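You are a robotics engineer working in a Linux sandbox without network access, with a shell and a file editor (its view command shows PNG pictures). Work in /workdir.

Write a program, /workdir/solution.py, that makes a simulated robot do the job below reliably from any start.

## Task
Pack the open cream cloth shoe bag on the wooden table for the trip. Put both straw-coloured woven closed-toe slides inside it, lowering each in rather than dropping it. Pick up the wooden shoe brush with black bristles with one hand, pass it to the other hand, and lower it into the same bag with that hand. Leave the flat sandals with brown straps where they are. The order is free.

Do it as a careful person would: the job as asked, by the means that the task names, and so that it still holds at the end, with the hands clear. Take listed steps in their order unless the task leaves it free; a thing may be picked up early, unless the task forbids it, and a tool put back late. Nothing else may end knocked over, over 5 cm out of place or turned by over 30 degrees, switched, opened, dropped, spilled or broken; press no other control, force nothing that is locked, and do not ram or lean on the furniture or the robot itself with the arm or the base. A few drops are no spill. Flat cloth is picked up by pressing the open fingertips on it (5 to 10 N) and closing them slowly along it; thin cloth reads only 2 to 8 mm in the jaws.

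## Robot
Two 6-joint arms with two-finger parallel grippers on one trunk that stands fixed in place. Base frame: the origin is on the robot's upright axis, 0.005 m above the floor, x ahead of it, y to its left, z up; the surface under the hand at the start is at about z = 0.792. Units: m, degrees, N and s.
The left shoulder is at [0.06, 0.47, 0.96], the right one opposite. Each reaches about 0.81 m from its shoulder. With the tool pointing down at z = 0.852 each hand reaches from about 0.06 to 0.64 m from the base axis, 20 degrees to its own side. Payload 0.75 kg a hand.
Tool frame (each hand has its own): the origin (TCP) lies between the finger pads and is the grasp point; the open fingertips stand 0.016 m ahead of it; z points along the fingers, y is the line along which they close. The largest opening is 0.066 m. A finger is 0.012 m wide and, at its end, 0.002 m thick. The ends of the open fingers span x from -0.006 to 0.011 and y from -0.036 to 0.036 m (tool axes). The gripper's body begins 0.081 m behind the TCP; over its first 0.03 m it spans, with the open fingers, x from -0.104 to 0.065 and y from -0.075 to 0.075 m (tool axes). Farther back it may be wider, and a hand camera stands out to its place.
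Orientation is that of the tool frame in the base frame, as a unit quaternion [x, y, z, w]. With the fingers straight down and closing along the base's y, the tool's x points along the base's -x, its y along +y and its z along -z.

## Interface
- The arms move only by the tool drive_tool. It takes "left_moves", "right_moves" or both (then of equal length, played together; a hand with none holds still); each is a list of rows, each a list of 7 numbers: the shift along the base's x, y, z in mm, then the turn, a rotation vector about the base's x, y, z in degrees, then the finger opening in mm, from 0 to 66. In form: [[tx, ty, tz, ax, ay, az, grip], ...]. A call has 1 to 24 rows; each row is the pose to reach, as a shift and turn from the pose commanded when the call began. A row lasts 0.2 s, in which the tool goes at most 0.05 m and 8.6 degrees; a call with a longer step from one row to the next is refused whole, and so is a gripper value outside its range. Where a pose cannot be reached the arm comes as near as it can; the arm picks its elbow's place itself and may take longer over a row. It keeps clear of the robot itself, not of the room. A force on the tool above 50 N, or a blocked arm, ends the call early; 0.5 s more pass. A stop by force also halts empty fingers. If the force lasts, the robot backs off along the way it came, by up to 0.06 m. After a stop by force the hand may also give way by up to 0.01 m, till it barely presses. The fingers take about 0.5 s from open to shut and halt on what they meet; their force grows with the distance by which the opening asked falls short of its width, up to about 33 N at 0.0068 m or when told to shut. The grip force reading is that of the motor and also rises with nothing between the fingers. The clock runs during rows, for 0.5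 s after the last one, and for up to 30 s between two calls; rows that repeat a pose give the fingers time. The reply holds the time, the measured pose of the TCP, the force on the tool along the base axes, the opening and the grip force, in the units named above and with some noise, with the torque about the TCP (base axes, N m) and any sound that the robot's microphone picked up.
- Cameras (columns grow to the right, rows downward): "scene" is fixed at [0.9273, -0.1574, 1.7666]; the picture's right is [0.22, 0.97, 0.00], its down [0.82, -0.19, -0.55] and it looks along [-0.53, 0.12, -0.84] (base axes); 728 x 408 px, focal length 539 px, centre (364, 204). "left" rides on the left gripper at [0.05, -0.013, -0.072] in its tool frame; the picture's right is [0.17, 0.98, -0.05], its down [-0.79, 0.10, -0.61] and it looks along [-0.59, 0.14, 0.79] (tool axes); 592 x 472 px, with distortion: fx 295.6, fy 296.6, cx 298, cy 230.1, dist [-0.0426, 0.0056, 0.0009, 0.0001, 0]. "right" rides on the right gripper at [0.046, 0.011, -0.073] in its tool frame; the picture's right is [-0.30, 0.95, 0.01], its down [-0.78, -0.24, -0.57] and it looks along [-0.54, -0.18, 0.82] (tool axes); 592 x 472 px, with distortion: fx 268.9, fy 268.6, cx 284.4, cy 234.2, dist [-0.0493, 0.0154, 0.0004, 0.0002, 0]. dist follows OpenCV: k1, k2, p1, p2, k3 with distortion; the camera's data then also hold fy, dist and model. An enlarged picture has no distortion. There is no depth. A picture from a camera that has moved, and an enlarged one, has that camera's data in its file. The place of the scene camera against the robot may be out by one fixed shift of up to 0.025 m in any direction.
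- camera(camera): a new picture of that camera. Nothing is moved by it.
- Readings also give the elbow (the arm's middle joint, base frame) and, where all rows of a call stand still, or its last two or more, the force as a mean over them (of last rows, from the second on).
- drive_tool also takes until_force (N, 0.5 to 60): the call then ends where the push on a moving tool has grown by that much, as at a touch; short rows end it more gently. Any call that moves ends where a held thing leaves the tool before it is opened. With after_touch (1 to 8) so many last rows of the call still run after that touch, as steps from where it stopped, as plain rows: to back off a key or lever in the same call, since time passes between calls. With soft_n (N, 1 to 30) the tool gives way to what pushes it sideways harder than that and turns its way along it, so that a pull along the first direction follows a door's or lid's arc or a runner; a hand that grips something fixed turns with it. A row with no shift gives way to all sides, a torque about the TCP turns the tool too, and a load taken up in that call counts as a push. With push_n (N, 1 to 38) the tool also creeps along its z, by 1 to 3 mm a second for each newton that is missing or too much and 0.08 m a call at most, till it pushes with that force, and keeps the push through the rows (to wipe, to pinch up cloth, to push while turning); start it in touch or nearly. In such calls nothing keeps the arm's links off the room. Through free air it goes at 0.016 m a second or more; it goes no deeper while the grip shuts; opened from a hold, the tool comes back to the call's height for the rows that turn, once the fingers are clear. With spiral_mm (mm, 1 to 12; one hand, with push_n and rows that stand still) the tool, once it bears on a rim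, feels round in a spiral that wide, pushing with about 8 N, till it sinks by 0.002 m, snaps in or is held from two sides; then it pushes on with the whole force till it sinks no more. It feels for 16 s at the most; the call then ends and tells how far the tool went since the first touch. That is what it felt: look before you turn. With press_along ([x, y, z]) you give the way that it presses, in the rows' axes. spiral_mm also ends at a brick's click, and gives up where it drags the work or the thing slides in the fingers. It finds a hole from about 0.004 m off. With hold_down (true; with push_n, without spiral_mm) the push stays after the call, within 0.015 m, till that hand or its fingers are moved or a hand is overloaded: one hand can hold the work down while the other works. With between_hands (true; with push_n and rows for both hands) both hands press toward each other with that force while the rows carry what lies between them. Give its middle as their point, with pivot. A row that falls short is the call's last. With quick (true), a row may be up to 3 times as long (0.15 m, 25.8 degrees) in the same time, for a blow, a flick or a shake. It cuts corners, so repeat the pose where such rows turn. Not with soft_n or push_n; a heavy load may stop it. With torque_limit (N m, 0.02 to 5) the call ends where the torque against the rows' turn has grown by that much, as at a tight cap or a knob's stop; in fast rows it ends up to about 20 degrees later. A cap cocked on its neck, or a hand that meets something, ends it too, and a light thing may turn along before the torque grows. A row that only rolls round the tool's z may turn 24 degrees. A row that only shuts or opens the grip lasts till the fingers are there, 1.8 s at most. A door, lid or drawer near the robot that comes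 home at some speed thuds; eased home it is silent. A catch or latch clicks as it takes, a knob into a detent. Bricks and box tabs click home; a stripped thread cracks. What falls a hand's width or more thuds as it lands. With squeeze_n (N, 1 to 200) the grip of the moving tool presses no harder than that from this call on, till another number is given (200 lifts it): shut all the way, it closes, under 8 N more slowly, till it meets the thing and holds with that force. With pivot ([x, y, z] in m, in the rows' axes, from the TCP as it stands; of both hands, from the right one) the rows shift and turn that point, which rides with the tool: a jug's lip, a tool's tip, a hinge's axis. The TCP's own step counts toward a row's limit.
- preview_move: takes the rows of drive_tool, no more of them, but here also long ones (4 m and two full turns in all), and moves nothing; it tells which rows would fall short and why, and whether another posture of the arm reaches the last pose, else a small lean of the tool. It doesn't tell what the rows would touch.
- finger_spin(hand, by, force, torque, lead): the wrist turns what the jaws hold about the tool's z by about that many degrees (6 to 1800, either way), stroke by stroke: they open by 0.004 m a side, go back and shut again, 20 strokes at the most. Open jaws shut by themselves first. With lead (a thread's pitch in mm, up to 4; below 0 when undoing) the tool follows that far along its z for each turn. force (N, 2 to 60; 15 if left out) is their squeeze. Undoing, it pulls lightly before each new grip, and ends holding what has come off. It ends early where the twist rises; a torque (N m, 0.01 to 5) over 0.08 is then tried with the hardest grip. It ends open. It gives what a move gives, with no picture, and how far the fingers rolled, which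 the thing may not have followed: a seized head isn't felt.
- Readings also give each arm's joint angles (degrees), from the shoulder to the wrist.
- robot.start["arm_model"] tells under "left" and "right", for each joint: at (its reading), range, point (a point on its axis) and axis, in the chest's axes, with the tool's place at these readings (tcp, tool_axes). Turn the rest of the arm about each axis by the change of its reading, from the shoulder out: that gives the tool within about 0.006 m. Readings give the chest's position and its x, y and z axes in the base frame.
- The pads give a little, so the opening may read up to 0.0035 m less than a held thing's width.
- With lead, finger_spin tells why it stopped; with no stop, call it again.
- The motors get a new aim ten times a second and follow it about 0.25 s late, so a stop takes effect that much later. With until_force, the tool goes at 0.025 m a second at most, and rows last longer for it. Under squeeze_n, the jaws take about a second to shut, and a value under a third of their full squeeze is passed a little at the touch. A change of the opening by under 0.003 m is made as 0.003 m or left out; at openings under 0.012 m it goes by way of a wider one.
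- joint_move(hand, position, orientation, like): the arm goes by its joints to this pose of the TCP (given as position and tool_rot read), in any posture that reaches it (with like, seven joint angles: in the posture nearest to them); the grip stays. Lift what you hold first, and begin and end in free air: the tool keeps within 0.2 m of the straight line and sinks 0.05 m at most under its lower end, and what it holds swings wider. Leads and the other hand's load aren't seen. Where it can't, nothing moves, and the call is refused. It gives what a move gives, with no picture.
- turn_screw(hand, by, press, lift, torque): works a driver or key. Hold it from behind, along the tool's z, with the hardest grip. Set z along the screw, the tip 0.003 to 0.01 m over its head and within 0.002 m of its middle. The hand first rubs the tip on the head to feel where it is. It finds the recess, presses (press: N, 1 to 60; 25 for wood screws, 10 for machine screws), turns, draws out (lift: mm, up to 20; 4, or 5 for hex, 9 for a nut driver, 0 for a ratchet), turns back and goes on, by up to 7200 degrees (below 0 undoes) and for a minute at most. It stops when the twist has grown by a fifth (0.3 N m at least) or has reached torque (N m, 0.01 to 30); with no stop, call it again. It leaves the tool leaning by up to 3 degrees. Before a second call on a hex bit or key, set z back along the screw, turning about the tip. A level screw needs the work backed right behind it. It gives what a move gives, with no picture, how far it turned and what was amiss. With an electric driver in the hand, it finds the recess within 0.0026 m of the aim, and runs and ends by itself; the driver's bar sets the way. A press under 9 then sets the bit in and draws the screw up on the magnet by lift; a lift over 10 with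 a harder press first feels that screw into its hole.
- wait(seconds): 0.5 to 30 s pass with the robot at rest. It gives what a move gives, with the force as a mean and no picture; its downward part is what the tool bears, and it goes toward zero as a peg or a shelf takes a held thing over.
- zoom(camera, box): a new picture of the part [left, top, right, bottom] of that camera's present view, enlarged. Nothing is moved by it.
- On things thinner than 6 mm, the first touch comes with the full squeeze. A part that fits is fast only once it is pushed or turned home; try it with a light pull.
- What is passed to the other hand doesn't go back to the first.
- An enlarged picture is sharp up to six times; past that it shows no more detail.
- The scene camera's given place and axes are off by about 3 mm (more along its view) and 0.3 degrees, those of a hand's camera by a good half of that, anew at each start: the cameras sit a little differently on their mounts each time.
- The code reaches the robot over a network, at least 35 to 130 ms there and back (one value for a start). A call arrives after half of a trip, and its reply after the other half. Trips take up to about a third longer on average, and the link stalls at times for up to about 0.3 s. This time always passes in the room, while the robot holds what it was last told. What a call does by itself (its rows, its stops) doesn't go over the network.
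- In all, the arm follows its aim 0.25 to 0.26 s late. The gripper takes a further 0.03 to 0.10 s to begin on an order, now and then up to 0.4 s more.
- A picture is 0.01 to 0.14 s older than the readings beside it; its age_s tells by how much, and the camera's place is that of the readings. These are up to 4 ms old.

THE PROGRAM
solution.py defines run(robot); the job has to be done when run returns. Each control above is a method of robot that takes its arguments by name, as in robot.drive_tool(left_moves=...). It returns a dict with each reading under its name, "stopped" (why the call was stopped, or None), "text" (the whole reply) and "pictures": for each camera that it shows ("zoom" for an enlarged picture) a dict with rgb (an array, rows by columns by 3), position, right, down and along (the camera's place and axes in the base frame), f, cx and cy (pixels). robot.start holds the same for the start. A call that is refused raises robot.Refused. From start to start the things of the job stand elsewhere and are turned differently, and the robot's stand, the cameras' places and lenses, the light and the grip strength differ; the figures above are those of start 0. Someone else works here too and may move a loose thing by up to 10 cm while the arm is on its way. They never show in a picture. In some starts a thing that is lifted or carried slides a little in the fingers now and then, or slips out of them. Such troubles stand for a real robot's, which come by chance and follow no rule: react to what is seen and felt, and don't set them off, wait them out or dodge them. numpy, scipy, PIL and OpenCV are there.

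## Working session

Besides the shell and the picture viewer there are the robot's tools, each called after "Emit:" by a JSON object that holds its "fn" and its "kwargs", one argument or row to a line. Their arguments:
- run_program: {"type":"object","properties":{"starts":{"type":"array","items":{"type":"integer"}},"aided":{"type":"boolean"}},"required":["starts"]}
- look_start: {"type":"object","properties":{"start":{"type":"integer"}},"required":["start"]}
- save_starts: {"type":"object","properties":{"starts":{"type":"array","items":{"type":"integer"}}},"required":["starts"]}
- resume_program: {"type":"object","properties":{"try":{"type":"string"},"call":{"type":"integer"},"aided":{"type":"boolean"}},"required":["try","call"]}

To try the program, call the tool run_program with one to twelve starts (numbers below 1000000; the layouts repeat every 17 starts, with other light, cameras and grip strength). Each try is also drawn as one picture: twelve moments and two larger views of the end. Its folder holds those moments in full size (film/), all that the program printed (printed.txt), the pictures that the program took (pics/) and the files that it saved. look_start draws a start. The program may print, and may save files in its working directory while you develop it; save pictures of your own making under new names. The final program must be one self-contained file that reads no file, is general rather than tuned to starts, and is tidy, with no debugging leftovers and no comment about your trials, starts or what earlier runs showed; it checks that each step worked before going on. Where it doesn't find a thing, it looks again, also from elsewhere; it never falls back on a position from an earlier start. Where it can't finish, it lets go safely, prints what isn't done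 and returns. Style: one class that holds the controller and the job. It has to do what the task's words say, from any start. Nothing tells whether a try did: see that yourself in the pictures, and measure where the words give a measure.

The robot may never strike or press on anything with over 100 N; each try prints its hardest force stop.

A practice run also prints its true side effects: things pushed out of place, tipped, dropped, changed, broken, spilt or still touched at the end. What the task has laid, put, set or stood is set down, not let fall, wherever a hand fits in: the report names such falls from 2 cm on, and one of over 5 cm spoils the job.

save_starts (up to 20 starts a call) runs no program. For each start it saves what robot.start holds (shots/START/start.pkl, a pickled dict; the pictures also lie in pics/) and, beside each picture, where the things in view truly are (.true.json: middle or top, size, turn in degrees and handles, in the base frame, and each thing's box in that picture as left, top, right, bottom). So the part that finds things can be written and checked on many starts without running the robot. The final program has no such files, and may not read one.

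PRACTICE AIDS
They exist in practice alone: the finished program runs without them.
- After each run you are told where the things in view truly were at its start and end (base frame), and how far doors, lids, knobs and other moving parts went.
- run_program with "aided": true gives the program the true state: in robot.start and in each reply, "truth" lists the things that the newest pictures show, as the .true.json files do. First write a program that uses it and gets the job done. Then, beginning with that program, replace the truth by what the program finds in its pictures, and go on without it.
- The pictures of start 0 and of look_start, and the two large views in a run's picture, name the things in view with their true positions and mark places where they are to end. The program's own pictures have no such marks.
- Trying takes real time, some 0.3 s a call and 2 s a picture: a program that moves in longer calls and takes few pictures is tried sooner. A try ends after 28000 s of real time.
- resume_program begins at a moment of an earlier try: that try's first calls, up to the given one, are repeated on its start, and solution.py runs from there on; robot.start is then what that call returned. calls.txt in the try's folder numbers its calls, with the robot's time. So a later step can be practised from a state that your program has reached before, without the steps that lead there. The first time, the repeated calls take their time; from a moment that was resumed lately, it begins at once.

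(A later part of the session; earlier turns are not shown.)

View /tmp/a.jpg

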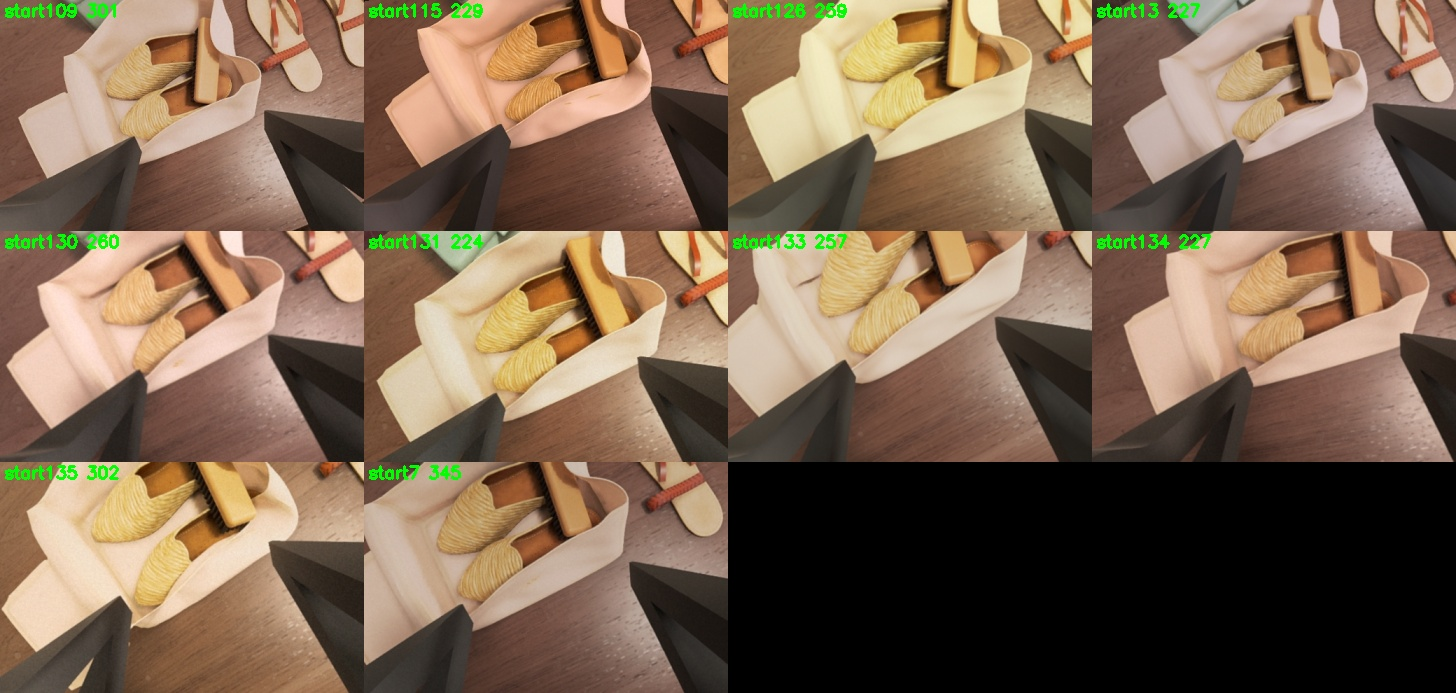

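```bash
cd /workdir && ls && ls dev && wc -l src/*.py && cat dev/build.sh && cat src/a_head.py src/b_views.py
```

```text
dev
pics
runs
shots
solution.py
src
start0
a2.py
a3.py
a4.py
a5.py
a6.py
a7.py
a8.py
bag2.pkl
bagpics.py
brush2.pkl
build.sh
cal0.py
cal1.py
d1.py
d10.py
d11.py
d12.py
d13.py
d14.py
d15.py
d16.py
d17.py
d18.py
d19.py
d2.py
d20.py
d21.py
d22.py
d23.py
d24.py
d25.py
d26.py
d27.py
d28.py
d29.py
d3.py
d30.py
d31.py
d4.py
d5.py
d6.py
d7.py
d8.py
d9.py
debug.py
ds.py
e1.py
e2.py
e3.py
e4.py
ed.py
ends.py
err.pkl
follow.pkl
kin.py
learn.py
lib0.py
mont.py
reg0.py
shape.py
slide.pkl
slide2.pkl
sol.py
solution_v2_clean.py
src_v1
src_v2
survey.sh
tr.py
truth.py
vis0.py
vox.pkl
zp.py
   60 src/a_head.py
  194 src/b_views.py
  200 src/c_fit.py
   61 src/c_grasp.py
  476 src/d_job.py
  991 total
# build.sh [debug|film]
cd /workdir; cat src/*.py > solution.py; cp solution.py dev/sol.py
if [ -n "$1" ]; then cat dev/debug.py >> solution.py; [ "$1" = film ] && echo "FILM=True" >> solution.py || echo "FILM=False" >> solution.py; fi
"""Pack both woven slides and the shoe brush into the cloth shoe bag.

The table's wood grain ties the hands' pictures to the scene picture, which gives the table's height and the
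joints' errors. Outline models of the things are then fitted to the pictures. A slide is pinched by a side
wall and lowered in heel first; the brush goes from the left hand to the right and is laid across the heels.
Lengths are in metres and angles in degrees.
"""
from itertools import product
from types import SimpleNamespace

import cv2
import numpy as np
from scipy.interpolate import PchipInterpolator
from scipy.ndimage import gaussian_filter, map_coordinates
from scipy.optimize import least_squares
from scipy.spatial.transform import Rotation

UP = np.array([0.0, 0.0, 1.0])
DOWN = Rotation.from_quat([0, 1, 0, 0])
CORNER, FAR_CORNER = np.array([0.05, -0.9]), np.array([1.0, 0.75])  # the part of the table that is mapped
GRAIN_CELL, CELL = 0.0015, 0.005
SHOULDER = {"left": np.array([0.06, 0.47, 0.96]), "right": np.array([0.06, -0.47, 0.96])}
ARM_LENGTH, HAND_LENGTH, ROLL_RANGE = 0.606, 0.2, 172
EASY_REACH, FULL_REACH = 0.555, 0.585  # from the shoulder to the wrist
DECK_FRONT, DECK_TOP = 0.19, 0.87  # the plate that the arms stand on, with some room to spare
HAND_CORNERS = np.array([[0.065, 0.04, -0.11], [-0.115, 0.03, -0.1], [0, 0.08, -0.09]])
JOINT_DOUBT = np.array([0.8, 0.5, 0, 0.7, 2.5, 1.5, 2.5])  # how far each joint's reading may be off
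FRICTION = np.array([0.3, 1.05, 0.55])  # by so much the waist, the shoulder and the elbow trail their aim

# Stands of a hand: x, distance from the middle, height over the table, turn toward the middle, camera's nod.
ASIDE = (0.26, 0.42, 0.33, 11, 0)
LOOKOUTS = [[(0.22, 0.24, 0.32, 11, 0), (0.38, 0.2, 0.32, 11, 0)], [(0.3, 0.08, 0.3, 11, 0), (0.36, 0.42, 0.33, 0, 20)]]
POSTURES = [(0.3, 0.2, 0.3, -60, 25), (0.3, 0.05, 0.2, 90, 0), (0.45, 0.12, 0.29, 168, 33)]

CARRY_HEIGHT = 0.2
LEAST_GAP = {"slide": 0.003, "brush": 0.025}
LEAST_MERIT = {"bag": 0.35, "slide": 0.6, "brush": 0.68}
WIDEST_AT = {"bag": 0.05, "slide": 0.35, "brush": 0.9}  # as a share of the height
NEAR, FAR = 1, -1  # the bag's two lanes
ON_TABLE = (0.02, 0.02, 0, 8, 0, 0, 0, 0, 0)  # how far a thing's state may be off
IN_HAND = (0.01, 0.01, 0.01, 5, 10, 5, 0, 0, 0)

# Outlines as cross-sections of a unit model: place along it, middle, half width, bottom, top, squareness.
SLIDE = [[-0.50, -0.01, 0.07, 0.19, 0.23, 10], [-0.48, -0.01, 0.21, 0.18, 0.25, 10],
         [-0.44, -0.01, 0.30, 0.18, 0.26, 10], [-0.38, -0.01, 0.36, 0.17, 0.29, 10],
         [-0.25, 0.00, 0.37, 0.18, 0.52, 10], [-0.12, 0.02, 0.37, 0.14, 0.75, 6],
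         [-0.02, 0.03, 0.42, 0.09, 0.89, 3.4], [0.10, 0.01, 0.50, 0.08, 0.76, 3.4],
         [0.22, -0.01, 0.50, 0.09, 0.59, 2.9], [0.33, -0.03, 0.39, 0.11, 0.48, 2.7],
         [0.42, -0.06, 0.25, 0.13, 0.41, 2.7], [0.48, -0.07, 0.12, 0.14, 0.32, 2.7],
         [0.50, -0.07, 0.05, 0.13, 0.22, 2.7]]
BRUSH = [[-0.50, 0, 0.36, 0.67, 0.87, 5], [-0.48, 0, 0.47, 0.66, 0.97, 5], [-0.42, 0, 0.5, 0.67, 1, 5],
         [-0.14, 0, 0.5, 0.67, 1, 5], [0.14, 0, 0.5, 0.67, 1, 5],
         [0.42, 0, 0.5, 0.67, 1, 5], [0.48, 0, 0.47, 0.66, 0.97, 5], [0.50, 0, 0.36, 0.67, 0.87, 5]]
BLOCK = [[x, 0, 0.96 * half, 0.05, top, 8] for x, _, half, _, top, _ in BRUSH]  # the brush on its side or back
BAG = [[-0.50, -0.04, 0.50, 0.08, 1.00, 3], [-0.42, -0.03, 0.55, 0.06, 1.02, 3], [-0.15, -0.02, 0.55, 0, 1.02, 3.5],
       [0.15, -0.01, 0.54, 0, 1.12, 5], [0.42, 0, 0.51, 0.07, 1.22, 9], [0.52, -0.02, 0.47, 0.15, 1.25, 10],
       [0.58, 0, 0.49, 0.65, 1.10, 10], [0.72, 0.01, 0.53, 0.19, 0.38, 10], [0.88, 0, 0.55, 0, 0.02, 10],
       [1.08, 0, 0.55, 0, 0.02, 10], [1.27, 0, 0.50, 0, 0.02, 10]]


# ---------------------------------------------------------------- geometry and cameras

def turn(axis, angle):
    return Rotation.from_euler(axis, angle, degrees=True)


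def spin(vector):
    return Rotation.from_rotvec(vector, degrees=True)


def wrap(angle):
    return (angle + 180) % 360 - 180


def heading(vector):
    return np.degrees(np.arctan2(vector[1], vector[0]))


def plane(z, cell=CELL):
    """The points of the map's grid at height z."""
    x, y = np.meshgrid(*(np.arange(a, b, cell) for a, b in zip(CORNER, FAR_CORNER)), indexing="ij")
    return np.stack([x, y, np.full_like(x, z)], -1)


def make_view(camera, picture, tcp=None):
    """A picture with its camera. Errors of the camera's pose turn about the TCP, if it rides on a hand."""
    eye = np.array(picture["position"], float)
    axes = Rotation.from_matrix([picture["right"], picture["down"], picture["along"]]).as_matrix()
    lens = np.array([[picture["f"], 0, picture["cx"]], [0, picture.get("fy", picture["f"]), picture["cy"]], [0, 0, 1]])
    return SimpleNamespace(
        camera=camera, rgb=picture["rgb"], lens=lens, dist=np.array(picture.get("dist", np.zeros(5)), float),
        eye=eye, axes=axes, given=(eye, axes), pivot=eye if tcp is None else tcp, error=np.zeros(6),
        clear=np.ones(picture["rgb"].shape[:2], np.uint8))


def correct(view, error):
    """Move the camera off its given pose by a rotation vector and a shift."""
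    rotation = spin(error[:3]).as_matrix()
    view.error = np.array(error)
    view.eye = view.pivot + rotation @ (view.given[0] - view.pivot) + error[3:]
    view.axes = view.given[1] @ rotation.T


def project(view, points):
    local = (points - view.eye) @ view.axes.T
    flat = local[..., :2] / np.maximum(local[..., 2:], 1e-3)
    radius = np.minimum((flat ** 2).sum(-1, keepdims=True), 3)
    return flat * (1 + view.dist[0] * radius + view.dist[1] * radius ** 2) * np.diag(view.lens)[:2] + view.lens[:2, 2]


def sight(view, points):
    """Lines of sight to the points, in the camera's axes."""
    return (points - view.eye) @ view.axes.T


def land(view, lines, z):
    """Where lines of sight meet the height z."""
    rays = lines @ view.axes
    return view.eye + rays * (z - view.eye[2]) / rays[..., 2:]


def read(view, image, pixels):
    """The image's values at the pixels; NaN outside the picture and behind the fingers."""
    at = [pixels[..., 1], pixels[..., 0]]
    return np.where(map_coordinates(view.clear, at, order=0), map_coordinates(image, at, np.float32, order=1), np.nan)


def fill_hull(mask, pixels, value=1):
    cv2.fillConvexPoly(mask, cv2.convexHull(np.round(pixels).reshape(-1, 2).astype(np.int32)), value)


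def hide_fingers(view, tcp, rotation, gap):
    tip = np.array([[x, y, 0.016] for x in (-0.006, 0.011) for y in (0, 0.003)])
    root = np.array([[x, y, -0.075] for x in (-0.02, 0.021) for y in (0, 0.045)])
    finger = np.linspace(tip, root, 8).reshape(-1, 3) + [0, gap / 2, 0]
    for side in (-1, 1):
        fill_hull(view.clear, project(view, tcp + rotation.apply(finger * [1, side, 1])), 0)
    view.clear = cv2.erode(view.clear, np.ones((13, 13), np.uint8))


def colour_logs(view):
    """Lightness, red over green and green over blue, as logarithms."""
    logs = np.log(cv2.GaussianBlur(view.rgb.astype(np.float32), None, 1.0) + 8)
    return logs[..., 1], logs[..., 0] - logs[..., 1], logs[..., 1] - logs[..., 2]


def table_samples(view, z, ahead):
    """The colours that the view shows on the table, up to so far ahead of the robot."""
    points = plane(z, 0.01)
    pixels = project(view, points[(points[..., 0] > 0.22) & (points[..., 0] < ahead) & (abs(points[..., 1]) < 0.7)])
    samples = np.array([read(view, layer, pixels) for layer in colour_logs(view)]).T
    return samples[samples[:, 0] > np.log(35)]


def grade_colours(view, z, wood):
    """Give the view its colour maps, counted from the table's colour in that camera and at this exposure."""
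    samples = table_samples(view, z, 0.85)
    samples = samples[(np.abs(samples[:, 1:] - wood[1:]) < 0.07).all(1)]
    view.wood = np.r_[np.median(samples[:, 0]) if len(samples) > 30 else wood[0], wood[1:]]
    view.light, view.red, view.yellow = (a - np.float32(b) for a, b in zip(colour_logs(view), view.wood))
    view.gold = view.yellow + 0.3 * view.light
    view.bare = ((view.gold < 0.13) & (view.gold > -0.3) & (np.abs(view.red + 0.13 * view.light) < 0.09)
                 & (view.light > -1.0) & (view.light < 0.45))


# ---------------------------------------------------------------- calibration on the wood grain

def grain(view, z):
    """The table's grain as seen from above, evened out in contrast, and where it shows."""
    pixels = project(view, plane(z, GRAIN_CELL)).astype(np.float32)
    grey = cv2.cvtColor(view.rgb, cv2.COLOR_RGB2GRAY).astype(np.float32)
    grey = cv2.GaussianBlur(grey, None, view.lens[0, 0] * GRAIN_CELL / max(view.eye[2] - z, 0.05) / 3)
    logs = np.log(cv2.remap(grey, pixels, None, cv2.INTER_LINEAR) + 10)
    detail = cv2.GaussianBlur(logs, None, 0.9) - cv2.GaussianBlur(logs, None, 3.5)
    shows = cv2.remap(cv2.medianBlur(view.bare * view.clear, 7), pixels, None, cv2.INTER_NEAREST)
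    shows = cv2.erode(shows * (np.abs(detail) < 0.1), np.ones((7, 7), np.uint8)).astype(np.float32)
    detail *= shows
    contrast = np.sqrt(cv2.GaussianBlur(detail ** 2, None, 8) / (cv2.GaussianBlur(shows, None, 8) + 1e-3))
    return np.array([detail / (contrast + 0.003), shows])


def match_grain(view, scene, z, search):
    """Pairs of lines of sight, of the view and of the scene camera, to the same spots of grain."""
    half, span = 20, int(search / GRAIN_CELL)
    pattern, shows = grain(view, z)
    reference = np.pad(scene.grain[0] / np.maximum(scene.grain[1], 1) ** 0.8, half + span)
    pattern = np.pad(pattern, half)
    cover = cv2.blur(shows, (2 * half + 1,) * 2, borderType=cv2.BORDER_CONSTANT)
    step = max(6, int(np.sqrt((cover > 0.55).sum() / 250)))
    pairs = []
    for i, j in np.argwhere(cover[::step, ::step] > 0.55) * step:
        patch = pattern[i:i + 2 * half + 1, j:j + 2 * half + 1]
        window = reference[i:i + 2 * (half + span) + 1, j:j + 2 * (half + span) + 1]
        score = cv2.matchTemplate(window, patch, cv2.TM_CCORR) / ((patch ** 2).sum() + 50)
        a, b = np.unravel_index(score.argmax(), score.shape)
        if score[a, b] > 0.25 and 0 < min(a, b) and max(a, b) < 2 * span:
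            peak = np.array([score[a - 1:a + 2, b], score[a, b - 1:b + 2]])
            fine = (peak[:, 0] - peak[:, 2]) / (2 * (peak[:, 0] + peak[:, 2] - 2 * peak[:, 1]) - 1e-9)
            pairs.append([[i, j], fine + [i + a - span, j + b - span]])
    pairs = np.reshape(pairs, (-1, 2, 2))
    if len(pairs) >= 8:
        agree = cv2.findHomography(pairs[:, 0], pairs[:, 1], cv2.RANSAC, min(2.5, 1 + span / 20))[1]
        pairs = pairs[agree.ravel() > 0]
    spots = np.concatenate([pairs * GRAIN_CELL + CORNER, np.full((len(pairs), 2, 1), z)], -1)
    return sight(view, spots[:, 0]), sight(scene, spots[:, 1])


def mismatch(view, scene, z):
    """How far the view and the scene camera disagree on their common spots, in millimetres, outliers damped."""
    gaps = (land(view, view.ties[0], z) - land(scene, view.ties[1], z))[:, :2].ravel() * 1000
    return gaps / (1 + gaps ** 2) ** 0.3 / 2


def register(view, scene, z, doubt, search):
    """Correct a hand's view by the grain, given the doubt in its turn and place. Tells whether that worked."""
    expected, doubt = view.error, np.repeat(doubt, 3)

    def residuals(x):
        correct(view, expected + x * doubt)
        return np.r_[mismatch(view, scene, z), x]

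    x = np.zeros(6)
    for reach in (search, 0.009):
        view.ties = match_grain(view, scene, z, reach)
        if len(view.ties[0]) < 12:
            break
        x = least_squares(residuals, x, max_nfev=30).x
        correct(view, expected + x * doubt)
    worked = len(view.ties[0]) >= 30 and np.abs(x).max() < 3.5 and np.abs(mismatch(view, scene, z)).mean() < 0.35
    if not worked:
        correct(view, expected)
    return worked


def calibrate(views, scene, z):
    """Settle the scene camera and the registered views together. Returns the table's height and the joints' errors."""
    doubt = np.repeat([[0.25, 0.02]] + [[0.2, 0.0015]] * len(views), 3, axis=1)

    def apply(x):
        offsets = dict(zip(SHOULDER, x[1:15].reshape(2, 7) * JOINT_DOUBT))
        errors = [np.zeros(6)] + [view.jacobian @ offsets[view.camera] for view in views]
        for view, error in zip([scene] + views, errors + x[15:].reshape(-1, 6) * doubt):
            correct(view, error)
        return z + x[0] / 100, offsets

    def residuals(x):
        height = apply(x)[0]
        return np.concatenate([x[1:]] + [mismatch(view, scene, height) for view in views])

    table, offsets = apply(least_squares(residuals, np.zeros(15 + doubt.size), max_nfev=25).x)
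    scene.grain = sum(grain(view, table) for view in [scene] + views)
    return table, offsets
```

```bash
cd /workdir && cat src/c_fit.py src/c_grasp.py
```

```text
# ---------------------------------------------------------------- outline models and their fit

def loft(profile):
    """A unit model as rings of points, from its cross-sections."""
    profile = np.array(profile)
    x = np.interp(np.linspace(0, len(profile) - 1, 49), range(len(profile)), profile[:, 0])
    middle, half, low, high, square = PchipInterpolator(profile[:, 0], profile[:, 1:])(x).T[..., None]
    y, z = np.cos(np.linspace(0, np.pi, 21)), np.abs(np.sin(np.linspace(0, np.pi, 21)))
    radius = (np.abs(y) ** square + z ** square) ** (-1 / square)
    y, z = y * radius, z * radius
    return np.stack(np.broadcast_arrays(x[:, None], middle + half * y, low + (high - low) * z), -1)


def make_thing(name, profile, look, size, z):
    """A thing's state is its foot's middle (3), its yaw, pitch and roll (3) and its length, width and height (3)."""
    return SimpleNamespace(name=name, mesh=loft(profile), look=look, state=np.r_[0, 0, z, 0, 0, 0, size], score=0.0)


def moved(thing, place, yaw, mirror=1):
    state = np.r_[place, thing.state[len(place):3], yaw, thing.state[4:]]
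    return SimpleNamespace(**{**vars(thing), "state": state, "mesh": thing.mesh * [1, mirror, 1]})


def frame(state):
    return turn("ZYX", state[3:6])


def placed(state, points):
    """Points of a unit model in the base frame."""
    return (np.asarray(points) * state[6:]) @ frame(state).as_matrix().T + state[:3]


def silhouette(view, thing):
    mask = np.zeros_like(view.clear)
    pixels = project(view, placed(thing.state, thing.mesh))
    for i in range(len(pixels) - 1):
        fill_hull(mask, pixels[i:i + 2])
    return mask, pixels


def find_edges(view, thing, look, search):
    """For model points on the thing's outline: the outward direction, the edge found along it, and its strength."""
    mask, pixels = silhouette(view, thing)
    points, pixels = thing.mesh.reshape(-1, 3), pixels.reshape(-1, 2)
    soft = cv2.GaussianBlur(mask.astype(np.float32), None, 2)
    depth = np.nan_to_num(read(view, soft, pixels), nan=1)
    order = np.argsort(depth)[:np.count_nonzero(depth < 0.72)]
    order = order[np.unique(pixels[order] // 4, axis=0, return_index=True)[1]]
    points, pixels = points[order], pixels[order]
    outward = -np.stack([read(view, slope, pixels) for slope in np.gradient(soft)[::-1]], -1)
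    outward /= np.linalg.norm(outward, axis=1, keepdims=True) + 1e-9
    span = search * view.lens[0, 0] / np.maximum(sight(view, placed(thing.state, points))[:, 2:], 0.05)
    steps = np.linspace(-1, 1, 33)
    line = pixels[:, None] + (np.maximum(span, 4) * steps)[..., None] * outward[:, None]
    stride = np.clip(span / 8, 1, 2.5)[..., None] * outward[:, None]
    drop = sum(read(view, look, line - k * stride) - read(view, look, line + k * stride) for k in (0.7, 1.5, 3)) / 3
    seen = np.isfinite(drop[:, 10:-10]).all(1)
    best = (np.nan_to_num(drop) * (1 - 0.5 * steps ** 2)).argmax(1)
    rows = np.arange(len(best))
    return points[seen], outward[seen], line[rows, best][seen], np.nan_to_num(drop[rows, best])[seen]


def edge_gaps(view, state, edges):
    """How far the outline lies outside the edges found, in metres."""
    points, outward, found, _ = edges
    points = placed(state, points)
    return ((project(view, points) - found) * outward).sum(1) * sight(view, points)[:, 2] / view.lens[0, 0]


def fit(thing, views, doubt, searches=(0.025, 0.015, 0.008, 0.005), look=None):
    """The thing moved onto its edges in the views. Its score is the share of its outline that lies on an edge."""
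    doubt, first = np.array(doubt, float), thing.state
    thing = SimpleNamespace(**vars(thing))
    looks, x = [look(view, thing) if look else thing.look(view) for view in views], np.zeros(len(doubt))
    for search in searches:
        edges = [find_edges(view, thing, image, search) for view, image in zip(views, looks)]
        weight = np.clip(np.concatenate([e[3] for e in edges]) / 0.06 - 0.5, 0, 1)

        def gaps(x):
            return np.concatenate([edge_gaps(v, first + x * doubt, e) for v, e in zip(views, edges)]) * 4 / search

        def residuals(x):
            apart = gaps(x)
            return np.r_[weight * apart / (1 + apart ** 2) ** 0.33, x]

        x = least_squares(residuals, x, max_nfev=12).x
        thing.state = first + x * doubt
    thing.score = (weight * (np.abs(gaps(x)) < 2)).sum() / max(len(weight), 25)
    return thing


def golden(view):
    return view.gold


def straw(view):
    return np.clip(view.gold + 0.1 * np.clip(view.light, -1, 1), -0.15, 0.45)


def bristly(view):
    return np.clip(np.maximum(view.yellow, -1.3 * view.red - 0.5 * np.maximum(view.light, -0.15)), 0, 0.3)


def cream(view):
    return np.clip(0.3 * view.light - view.red, 0, 0.45)


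def own_colours(view, thing):
    """The thing's usual look, helped by the colours that are commoner within its outline than round it."""
    within = silhouette(view, thing)[0]
    around = cv2.dilate(within, np.ones((61, 61), np.uint8)) - within
    bins = np.clip(np.stack([6 * view.light, 40 * view.red, 30 * view.yellow]) + 16, 0, 31).astype(int)
    shares = []
    for mask in (within * view.clear > 0, around * view.clear > 0):
        counts = np.histogramdd(bins[:, mask].T, 32, [(0, 32)] * 3)[0]
        shares.append(gaussian_filter(counts / max(mask.sum(), 1), 0.7))
    return 0.24 * (shares[0] / (sum(shares) + 1e-5))[tuple(bins)] + 0.5 * thing.look(view)


def fuse(layers):
    """The mean of the layers that know a value; zero where none does."""
    return np.nansum(layers, 0) / np.maximum(np.isfinite(layers).sum(0), 1)


def footprint(thing, corner, shape):
    mask = np.zeros(shape, np.uint8)
    fill_hull(mask, (placed(thing.state, thing.mesh)[..., 1::-1] - corner[::-1]) / CELL)
    return mask


def propose(model, views, level, count):
    """Copies of the model where the views' edges, laid over each other from above, best follow its footprint."""
    points = plane(model.state[2] + level * model.state[8])
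    slopes = np.array([np.gradient(read(view, model.look(view), project(view, points))) for view in views])
    slopes = fuse(slopes / np.sqrt((slopes ** 2).sum(1, keepdims=True) + 0.05 ** 2))
    half = int(np.linalg.norm(model.mesh * model.state[6:], axis=-1).max() / CELL) + 5
    yaws, scores = np.arange(0, 360, 4), []
    for yaw in yaws:
        inside = footprint(moved(model, [0, 0], yaw), np.full(2, -half * CELL), (2 * half + 1,) * 2)
        rim = np.array(np.gradient(cv2.GaussianBlur(inside.astype(float), None, 1)))
        rim /= np.hypot(*rim).sum()
        scores.append(sum(cv2.filter2D(a, -1, b, borderType=cv2.BORDER_CONSTANT) for a, b in zip(slopes, rim)))
    best, things = np.max(scores, 0), []
    while len(things) < count and best.max() > 0.03:
        i, j = np.unravel_index(best.argmax(), best.shape)
        things.append(moved(model, CORNER + CELL * np.array([i, j]), yaws[np.argmax([s[i, j] for s in scores])]))
        cv2.circle(best, (int(j), int(i)), int(0.3 * model.state[6] / CELL), 0, -1)
    return things


def percentiles(views, look, points, shares):
    values = np.concatenate([read(view, look(view), project(view, points)).ravel() for view in views])
    return np.nanpercentile(np.r_[values, 0], shares)


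def merit(thing, views):
    """The fit's score; less if under two views show the thing, for straps or no tan insole, or for no dark bristles."""
    whole = placed(thing.state, thing.mesh[6:43, 5:16])
    shown = sum(np.isfinite(read(view, view.light, project(view, whole))).mean() for view in views)
    faults = []
    if thing.name == "slide":
        vamp = percentiles(views, lambda view: view.red + 0.13 * view.light, whole[19:34], [50, 95])
        faults = [np.ptp(vamp) - 0.15, 0.19 - percentiles(views, lambda view: view.yellow, whole, 90)]
    if thing.name == "brush":
        body = placed(thing.state, [thing.mesh * [0.95, 0.9, share] for share in (0.2, 0.9)])
        bristles, wood = percentiles(views, straw, body, [3, 92])
        faults = [min(bristles + 0.08, 0.1), 0.22 - wood]
    return thing.score * min(shown / 2, 1) - 3 * sum(max(fault, 0) for fault in faults)


def find(model, views):
    """The things like the model that stand on the table, best first."""
    doubt = np.r_[0.03, 0.03, 0, 10, 0, 0, 0.015 * model.state[6:]]
    ways = list(product((0, 180), (1, -1))) if model.name == "slide" else [(0, 1)]
    fits, found = [], []
    for guess in propose(model, views, WIDEST_AT[model.name], 10):
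        if model.name == "bag":
            guess = fit(guess, views, doubt, [0.04])
        best = max((fit(moved(guess, [], guess.state[3] + about, mirror), views, doubt) for about, mirror in ways),
                   key=lambda thing: thing.score)
        best.score = merit(fit(best, views, doubt / 3, (0.008, 0.005), own_colours), views)
        fits.append(best)
    for thing in sorted(fits, key=lambda thing: -thing.score):
        apart = all(np.linalg.norm(thing.state[:2] - other.state[:2]) > 0.06 for other in found)
        if apart and thing.score > LEAST_MERIT[model.name]:
            found.append(thing)
    return found


def clearance(views, z, without):
    """For each point of the map, how far the table is seen to be bare all round it, leaving out one thing."""
    bare = fuse([read(view, view.bare.astype(np.float32), project(view, plane(z))) for view in views]) > 0.2
    own = cv2.dilate(footprint(without, CORNER, bare.shape), np.ones((13, 13), np.uint8))
    return cv2.distanceTransform(cv2.medianBlur(bare | own, 5), cv2.DIST_L2, 5) * CELL


def lookup(table_map, points):
    return map_coordinates(table_map, np.moveaxis((points[..., :2] - CORNER) / CELL, -1, 0), order=1)


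# ---------------------------------------------------------------- the arms and their grasps

def jacobian(arm, angles):
    """The tool's turn and shift for one degree of each joint."""
    points, axes = np.array([*arm["point"], arm["tcp"]]), np.array(arm["axis"])
    for i, angle in enumerate(np.subtract(angles, arm["at"])):
        rotation = spin(angle * axes[i])
        points[i:], axes[i:] = points[i] + rotation.apply(points[i:] - points[i]), rotation.apply(axes[i:])
    return np.c_[axes, np.radians(np.cross(axes, points[-1] - points[:-1]))].T


def wrist(hand, position, rotation):
    """The wrist's place for a tool pose, counted from the shoulder."""
    return position - SHOULDER[hand] - HAND_LENGTH * rotation.apply(UP)


def arm_angles(hand, position, rotation):
    """The waist's heading, the upper arm's rise and the forearm's rise against the upper arm, for a tool pose."""
    arm = wrist(hand, position, rotation)
    length = np.linalg.norm(arm)
    bend = np.degrees(np.arccos(min(length / ARM_LENGTH, 1)))
    return np.array([heading(arm), np.degrees(np.arcsin(arm[2] / length)) + bend, -2 * bend])


def wrist_roll(hand, position, rotation):
    waist, upper, lower = arm_angles(hand, position, rotation)
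    return (turn("ZY", [waist, 90 - upper - lower]).inv() * rotation).as_euler("ZYZ", degrees=True)[2]


def meets_deck(position, rotation):
    hull = np.linspace([0, 0.036, 0.016], HAND_CORNERS, 9).reshape(-1, 3)
    x, _, z = (position + rotation.apply(np.r_[hull, hull * [1, -1, 1]])).T
    return np.any((x < DECK_FRONT) & (z < DECK_TOP))


def turned(position, rotation, vector, centre):
    return centre + spin(vector).apply(position - centre), spin(vector) * rotation


def row_between(start, end):
    return np.r_[1000 * (end[0] - start[0]), (end[1] * start[1].inv()).as_rotvec(degrees=True)]


def with_lead(hand, pose, lead):
    """The tool pose after the waist, the shoulder and the elbow have turned a little further."""
    waist, upper, _ = arm_angles(hand, *pose)
    hinge = turn("z", waist).apply([0, -1, 0])
    elbow = SHOULDER[hand] + turn("ZY", [waist, -upper]).apply([ARM_LENGTH / 2, 0, 0])
    return turned(*turned(*pose, lead[2] * hinge, elbow), lead[1] * hinge + lead[0] * UP, SHOULDER[hand])


def wall_grasp(side, pitch):
    """A slide's side wall between the fingers: the point on the unit model and the tool's rotation against it."""
    return (-0.08, 0.33 * side, 0.56), turn("ZXY", [5 * side, 9 * side, -pitch]) * DOWN


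def end_grasp(end):
    """One end of the brush's back between the fingers, which slant so that a second hand fits at the other end."""
    return (0.29 * end, 0, 0.75), turn("ZY", [90 + 90 * end, -40]) * DOWN
```

```bash
cd /workdir && sed -n 1,250p src/d_job.py
```

```text
# ---------------------------------------------------------------- the controller and the job

class ShoePacker:
    """Poses are pairs of a position and a rotation. A step that fails raises RuntimeError and is tried again."""

    def __init__(self, robot):
        self.robot, self.now = robot, robot.start
        self.opening = {hand: 66 for hand in SHOULDER}
        self.offsets = {hand: np.zeros(7) for hand in SHOULDER}  # the joints' true angles against their readings
        self.lead = {hand: np.zeros(3) for hand in SHOULDER}
        self.missed = {hand: [] for hand in SHOULDER}
        self.reach = FULL_REACH
        self.table = min(self.now[hand + "_position"][2] for hand in SHOULDER) - 0.3  # until it is measured
        self.scene = self.bag = self.room = None
        self.wood, self.held, self.models = {}, {}, []
        self.brush_hand = "left"
        self.least_score = None

    # ------------------------------------------------------------ moving

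    def reading(self, hand):
        return np.array(self.now[hand + "_position"]), Rotation.from_quat(self.now[hand + "_tool_rot"])

    def jacobian(self, hand):
        return jacobian(self.robot.start["arm_model"][hand], self.now[hand + "_joint angles"])

    def error_at(self, hand, position):
        """The tool's true turn and shift against its readings, were the arm swung toward that position."""
        swing = heading(position - SHOULDER[hand]) - heading(self.reading(hand)[0] - SHOULDER[hand])
        return turn("z", swing).apply((self.jacobian(hand) @ self.offsets[hand]).reshape(2, 3))

    def pose(self, hand):
        position, rotation = self.reading(hand)
        twist, shift = self.error_at(hand, position)
        return position + shift, spin(twist) * rotation

    def as_read(self, hand, position, rotation):
        twist, shift = self.error_at(hand, position)
        return position - shift, spin(-twist) * rotation

    def leant(self, hand, position, rotation, axis=None, pivot=None):
        """The pose leant just so far that the arm reaches it clear of the robot's deck, and the angle of that lean."""
        outward = np.cross(position - SHOULDER[hand], UP)
        axis = outward / np.linalg.norm(outward) if axis is None else axis * np.copysign(1, axis @ outward)
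        pivot, pose = position if pivot is None else pivot, (position, rotation)
        for lean in range(56):
            if np.linalg.norm(wrist(hand, *pose)) > self.reach:
                pose = turned(*pose, axis, pivot)
            elif meets_deck(*pose) and lean < 35:
                pose = turned(*pose, [0, 1, 0], pivot)
            else:
                break
        return *pose, lean

    def drive(self, hand, rows):
        """Play the rows and make sure that what was held still is. Tells whether they ran to their end."""
        self.now = self.robot.drive_tool(**{hand + "_moves": [[*map(float, row), self.opening[hand]] for row in rows]})
        if self.now["stopped"]:
            self.lead[hand] = np.zeros(3)
        for holder, thing in list(self.held.items()):
            if self.now[holder + "_finger_gap"] < LEAST_GAP[thing.name]:
                del self.held[holder]
                raise RuntimeError(f"the {thing.name} is not in the {holder} hand")
        return not self.now["stopped"]

    def grip(self, hand, opening):
        self.opening[hand] = min(opening, 66)
        self.drive(hand, np.zeros((3, 6)))

    def path(self, hand, position, rotation, pace):
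        """Poses, as they will be read, on the straight way to a true pose, rolling as the wrist's range allows."""
        position, rotation = self.as_read(hand, *self.leant(hand, position, rotation)[:2])
        start, attitude = self.reading(hand)
        swing = Rotation.align_vectors([rotation.apply(UP)], [attitude.apply(UP)])[0]
        roll = ((swing * attitude).inv() * rotation).as_rotvec(degrees=True)[2]
        first, last = wrist_roll(hand, start, attitude), wrist_roll(hand, position, rotation)
        if abs(first + wrap(last - first)) < ROLL_RANGE + 15:
            last = first + wrap(last - first)
        waist = heading(wrist(hand, position, rotation)) - heading(wrist(hand, start, attitude))
        roll += 360 * round((last - first - waist - roll) / 360) + np.clip(last, -ROLL_RANGE, ROLL_RANGE) - last
        swing = swing.as_rotvec(degrees=True)
        count = max(np.linalg.norm(position - start) / 0.022, np.hypot(roll, np.linalg.norm(swing)) / 4.7) / pace
        shares = (1 - np.cos(np.linspace(0, np.pi, max(int(count) + 2, 5)))) / 2
        return [(start + share * (position - start), spin(share * swing) * attitude * turn("z", share * roll))
                for share in shares]

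    def travel(self, hand, path):
        """Follow a path. The joints' aims run ahead by as much as their friction holds them back."""
        first, aims = self.lead[hand], path[:1]
        for pose, change in zip(path[1:], np.diff([arm_angles(hand, *pose) for pose in path], axis=0)):
            change = np.clip(5 * change, -0.7 * FRICTION, 0.7 * FRICTION)
            self.lead[hand] = np.clip(self.lead[hand] + change, -FRICTION, FRICTION)
            aims.append(with_lead(hand, pose, self.lead[hand] - first))
        return all(self.drive(hand, [row_between(aims[i], aim) for aim in aims[i + 1:i + 25]])
                   for i in range(0, len(aims) - 1, 24))

    def move(self, hand, position, rotation=None, pace=1.0):
        """Go to a true pose. A stretched arm's friction reads as a force; stopped so, it goes on slower and bent more."""
        rotation = self.pose(hand)[1] if rotation is None else rotation
        for _ in range(5):
            if self.travel(hand, self.path(hand, position, rotation, pace)):
                return
            if np.linalg.norm(wrist(hand, *self.reading(hand))) < EASY_REACH:
                break
            self.reach, pace = max(self.reach - 0.01, EASY_REACH), min(pace, 0.3)
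        raise RuntimeError(f"the {hand} arm {self.now['stopped']}")

    def rise(self, hand, height=CARRY_HEIGHT):
        position = self.pose(hand)[0]
        if position[2] < self.table + height - 0.02:
            self.move(hand, np.r_[position[:2], self.table + height], pace=0.6)

    def stand(self, hand, x, y, height, yaw, nod):
        """Take an empty hand to one of its stands."""
        side = np.sign(SHOULDER[hand][1])
        position = np.array([x, side * y, self.table + height])
        if np.linalg.norm(self.pose(hand)[0] - position) > 0.03 or self.opening[hand] < 66:
            self.rise(hand)
            self.opening[hand] = 66
            self.move(hand, position, turn("ZY", [-side * yaw, nod]) * DOWN)

    def park(self, hand):
        """Take an empty hand aside, gaining height over the table's middle first."""
        if self.pose(hand)[0][2] < self.table + 0.26:
            self.stand(hand, *LOOKOUTS[0][0])
        self.stand(hand, *ASIDE)

    # ------------------------------------------------------------ seeing

    def picture(self, camera):
        picture = self.robot.camera(camera=camera)["pictures"][camera]
        if camera == "scene":
            return make_view(camera, picture)
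        position, rotation = self.reading(camera)
        view = make_view(camera, picture, position)
        view.jacobian = self.jacobian(camera)
        hide_fingers(view, position, rotation, self.now[camera + "_finger_gap"])
        return view

    def look(self, camera):
        view = self.picture(camera)
        correct(view, self.scene.error if camera == "scene" else view.jacobian @ self.offsets[camera])
        grade_colours(view, self.table, self.wood[camera])
        return view

    def tour(self, stands, take):
        """A view by each hand from each of the stands, and last one by the scene camera."""
        views = []
        for hand in SHOULDER:
            for stand in stands:
                self.stand(hand, *stand)
                views.append(take(hand))
            self.park(hand)
        return views + [take("scene")]

    def measure_table(self):
        """Find the table's height and colour, the joints' errors and the scene camera's true pose."""
        *views, scene = every = self.tour(LOOKOUTS[0] + POSTURES + LOOKOUTS[1], self.picture)
        for camera in (*SHOULDER, "scene"):
            samples = [table_samples(view, self.table, 0.5) for view in every if view.camera == camera]
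            self.wood[camera] = np.median(np.concatenate(samples), 0)
        for view in every:
            grade_colours(view, self.table, self.wood[view.camera])
        scene.bare = (scene.gold < 0.2) & (scene.light > -1)  # the grain shows in glare too
        scene.grain, tied = grain(scene, self.table), {}
        for i, view in list(enumerate(views)) * 2:
            if i not in tied and register(view, scene, self.table, (4, 0.04), 0.07) and len(view.ties[0]) > 45:
                scene.grain += grain(view, self.table)
                tied[i] = view
        tied, table = list(tied.values()), self.table
        for _ in range(3):
            if len({view.camera for view in tied}) < 2:
                raise RuntimeError("the table's grain is not seen by both hands")
            table, offsets = calibrate(tied, scene, table)
            for view in views:
                correct(view, view.jacobian @ offsets[view.camera])
            tied = [view for view in views if register(view, scene, table, (1.2, 0.006), 0.025)]
        self.scene, self.table, self.offsets = scene, table, offsets
        self.models = [make_thing(name, profile, look, np.multiply(size, table / 0.8), table)
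                       for name, profile, look, size in (("bag", BAG, cream, (0.3, 0.21, 0.1)),
                                                         ("slide", SLIDE, straw, (0.27, 0.092, 0.064)),
                                                         ("brush", BRUSH, straw, (0.149, 0.045, 0.042)),
                                                         ("brush", BLOCK, bristly, (0.149, 0.045, 0.042)))]

    def search(self, name, count=1):
        """So many things of that kind outside the bag, looked for from further stands until they are found."""
        views = []
        for stands in (*LOOKOUTS, POSTURES):
            views += self.tour(stands, self.look)
            found = [thing for model in self.models if model.name == name for thing in find(model, views)
                     if name == "bag" or not self.inside(thing)]
            if len(found) >= count:
                break
        if not found:
            raise RuntimeError(f"no {name} is seen on the table")
        return found[:count], views

    def follow(self, thing, views, doubt, limit=np.inf):
        """The thing as the views show it, provided that it has not moved by more than the limit."""
        seen = fit(thing, views, doubt, look=own_colours)
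        if seen.score < self.least_score or np.linalg.norm(seen.state[:3] - thing.state[:3]) > limit:
            raise RuntimeError(f"the {thing.name} is no longer where it was")
        return seen

    def watch(self, point):
        """The left hand's view of a point, from the side."""
        position = np.r_[0.28, max(point[1] + 0.36, 0), self.table + 0.32]
        self.move("left", position, turn("ZY", [heading(point - position), -40]) * DOWN)
        return self.look("left")

    def free_spot(self):
        """The roomiest place on the table that both hands reach."""
        spots = np.array(list(product(np.arange(0.29, 0.41, 0.01), np.arange(-0.06, 0.07, 0.02), [self.table])))
        room = np.min([lookup(self.room, spots + [0, y, 0]) for y in np.linspace(-0.1, 0.1, 5)], 0)
        return spots[np.argmax(np.minimum(room, 0.1) - 0.1 * np.abs(spots[:, 1]) - 0.02 * spots[:, 0])]

    # ------------------------------------------------------------ taking, carrying and setting down

    def grasp_pose(self, hand, thing, grasp):
        return self.leant(hand, placed(thing.state, grasp[0]), frame(thing.state) * grasp[1])

    def strain(self, hand, thing, grasp):
        """By how many degrees the arm falls short of a grasp. One that it has missed before counts as worse."""
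        position, rotation, lean = self.grasp_pose(hand, thing, grasp)
        roll = abs(wrist_roll(hand, *self.as_read(hand, position, rotation)))
        misses = sum(np.linalg.norm(position - missed) < 0.02 for missed in self.missed[hand])
        return lean + max(0, roll - ROLL_RANGE) + roll / 180 + 20 * misses

    def note_hold(self, hand, thing):
        position, rotation = self.pose(hand)
        back = frame(thing.state).inv()
        thing.hold = back.apply(position - thing.state[:3]), back * rotation
        self.held[hand] = thing

    def carried(self, hand):
        """The held thing where the hand has it now."""
        thing, (position, rotation) = self.held[hand], self.pose(hand)
        rotation = rotation * thing.hold[1].inv()
        thing.state = np.r_[position - rotation.apply(thing.hold[0]), rotation.as_euler("ZYX", degrees=True),
                            thing.state[6:]]
        return thing

    def close_on(self, hand, thing, grasp):
        """Go the last bit in short steps, which takes out the joints' lag, and shut the fingers."""
        position, rotation, _ = self.grasp_pose(hand, thing, grasp)
        for back in (0.035, 0.01, 0):
            self.move(hand, position - back * rotation.apply(UP), rotation, pace=0.4)
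        if np.linalg.norm(self.pose(hand)[0] - position) > 0.008:
            self.missed[hand].append(position)
            raise RuntimeError(f"the {hand} hand does not get to the {thing.name}")
```

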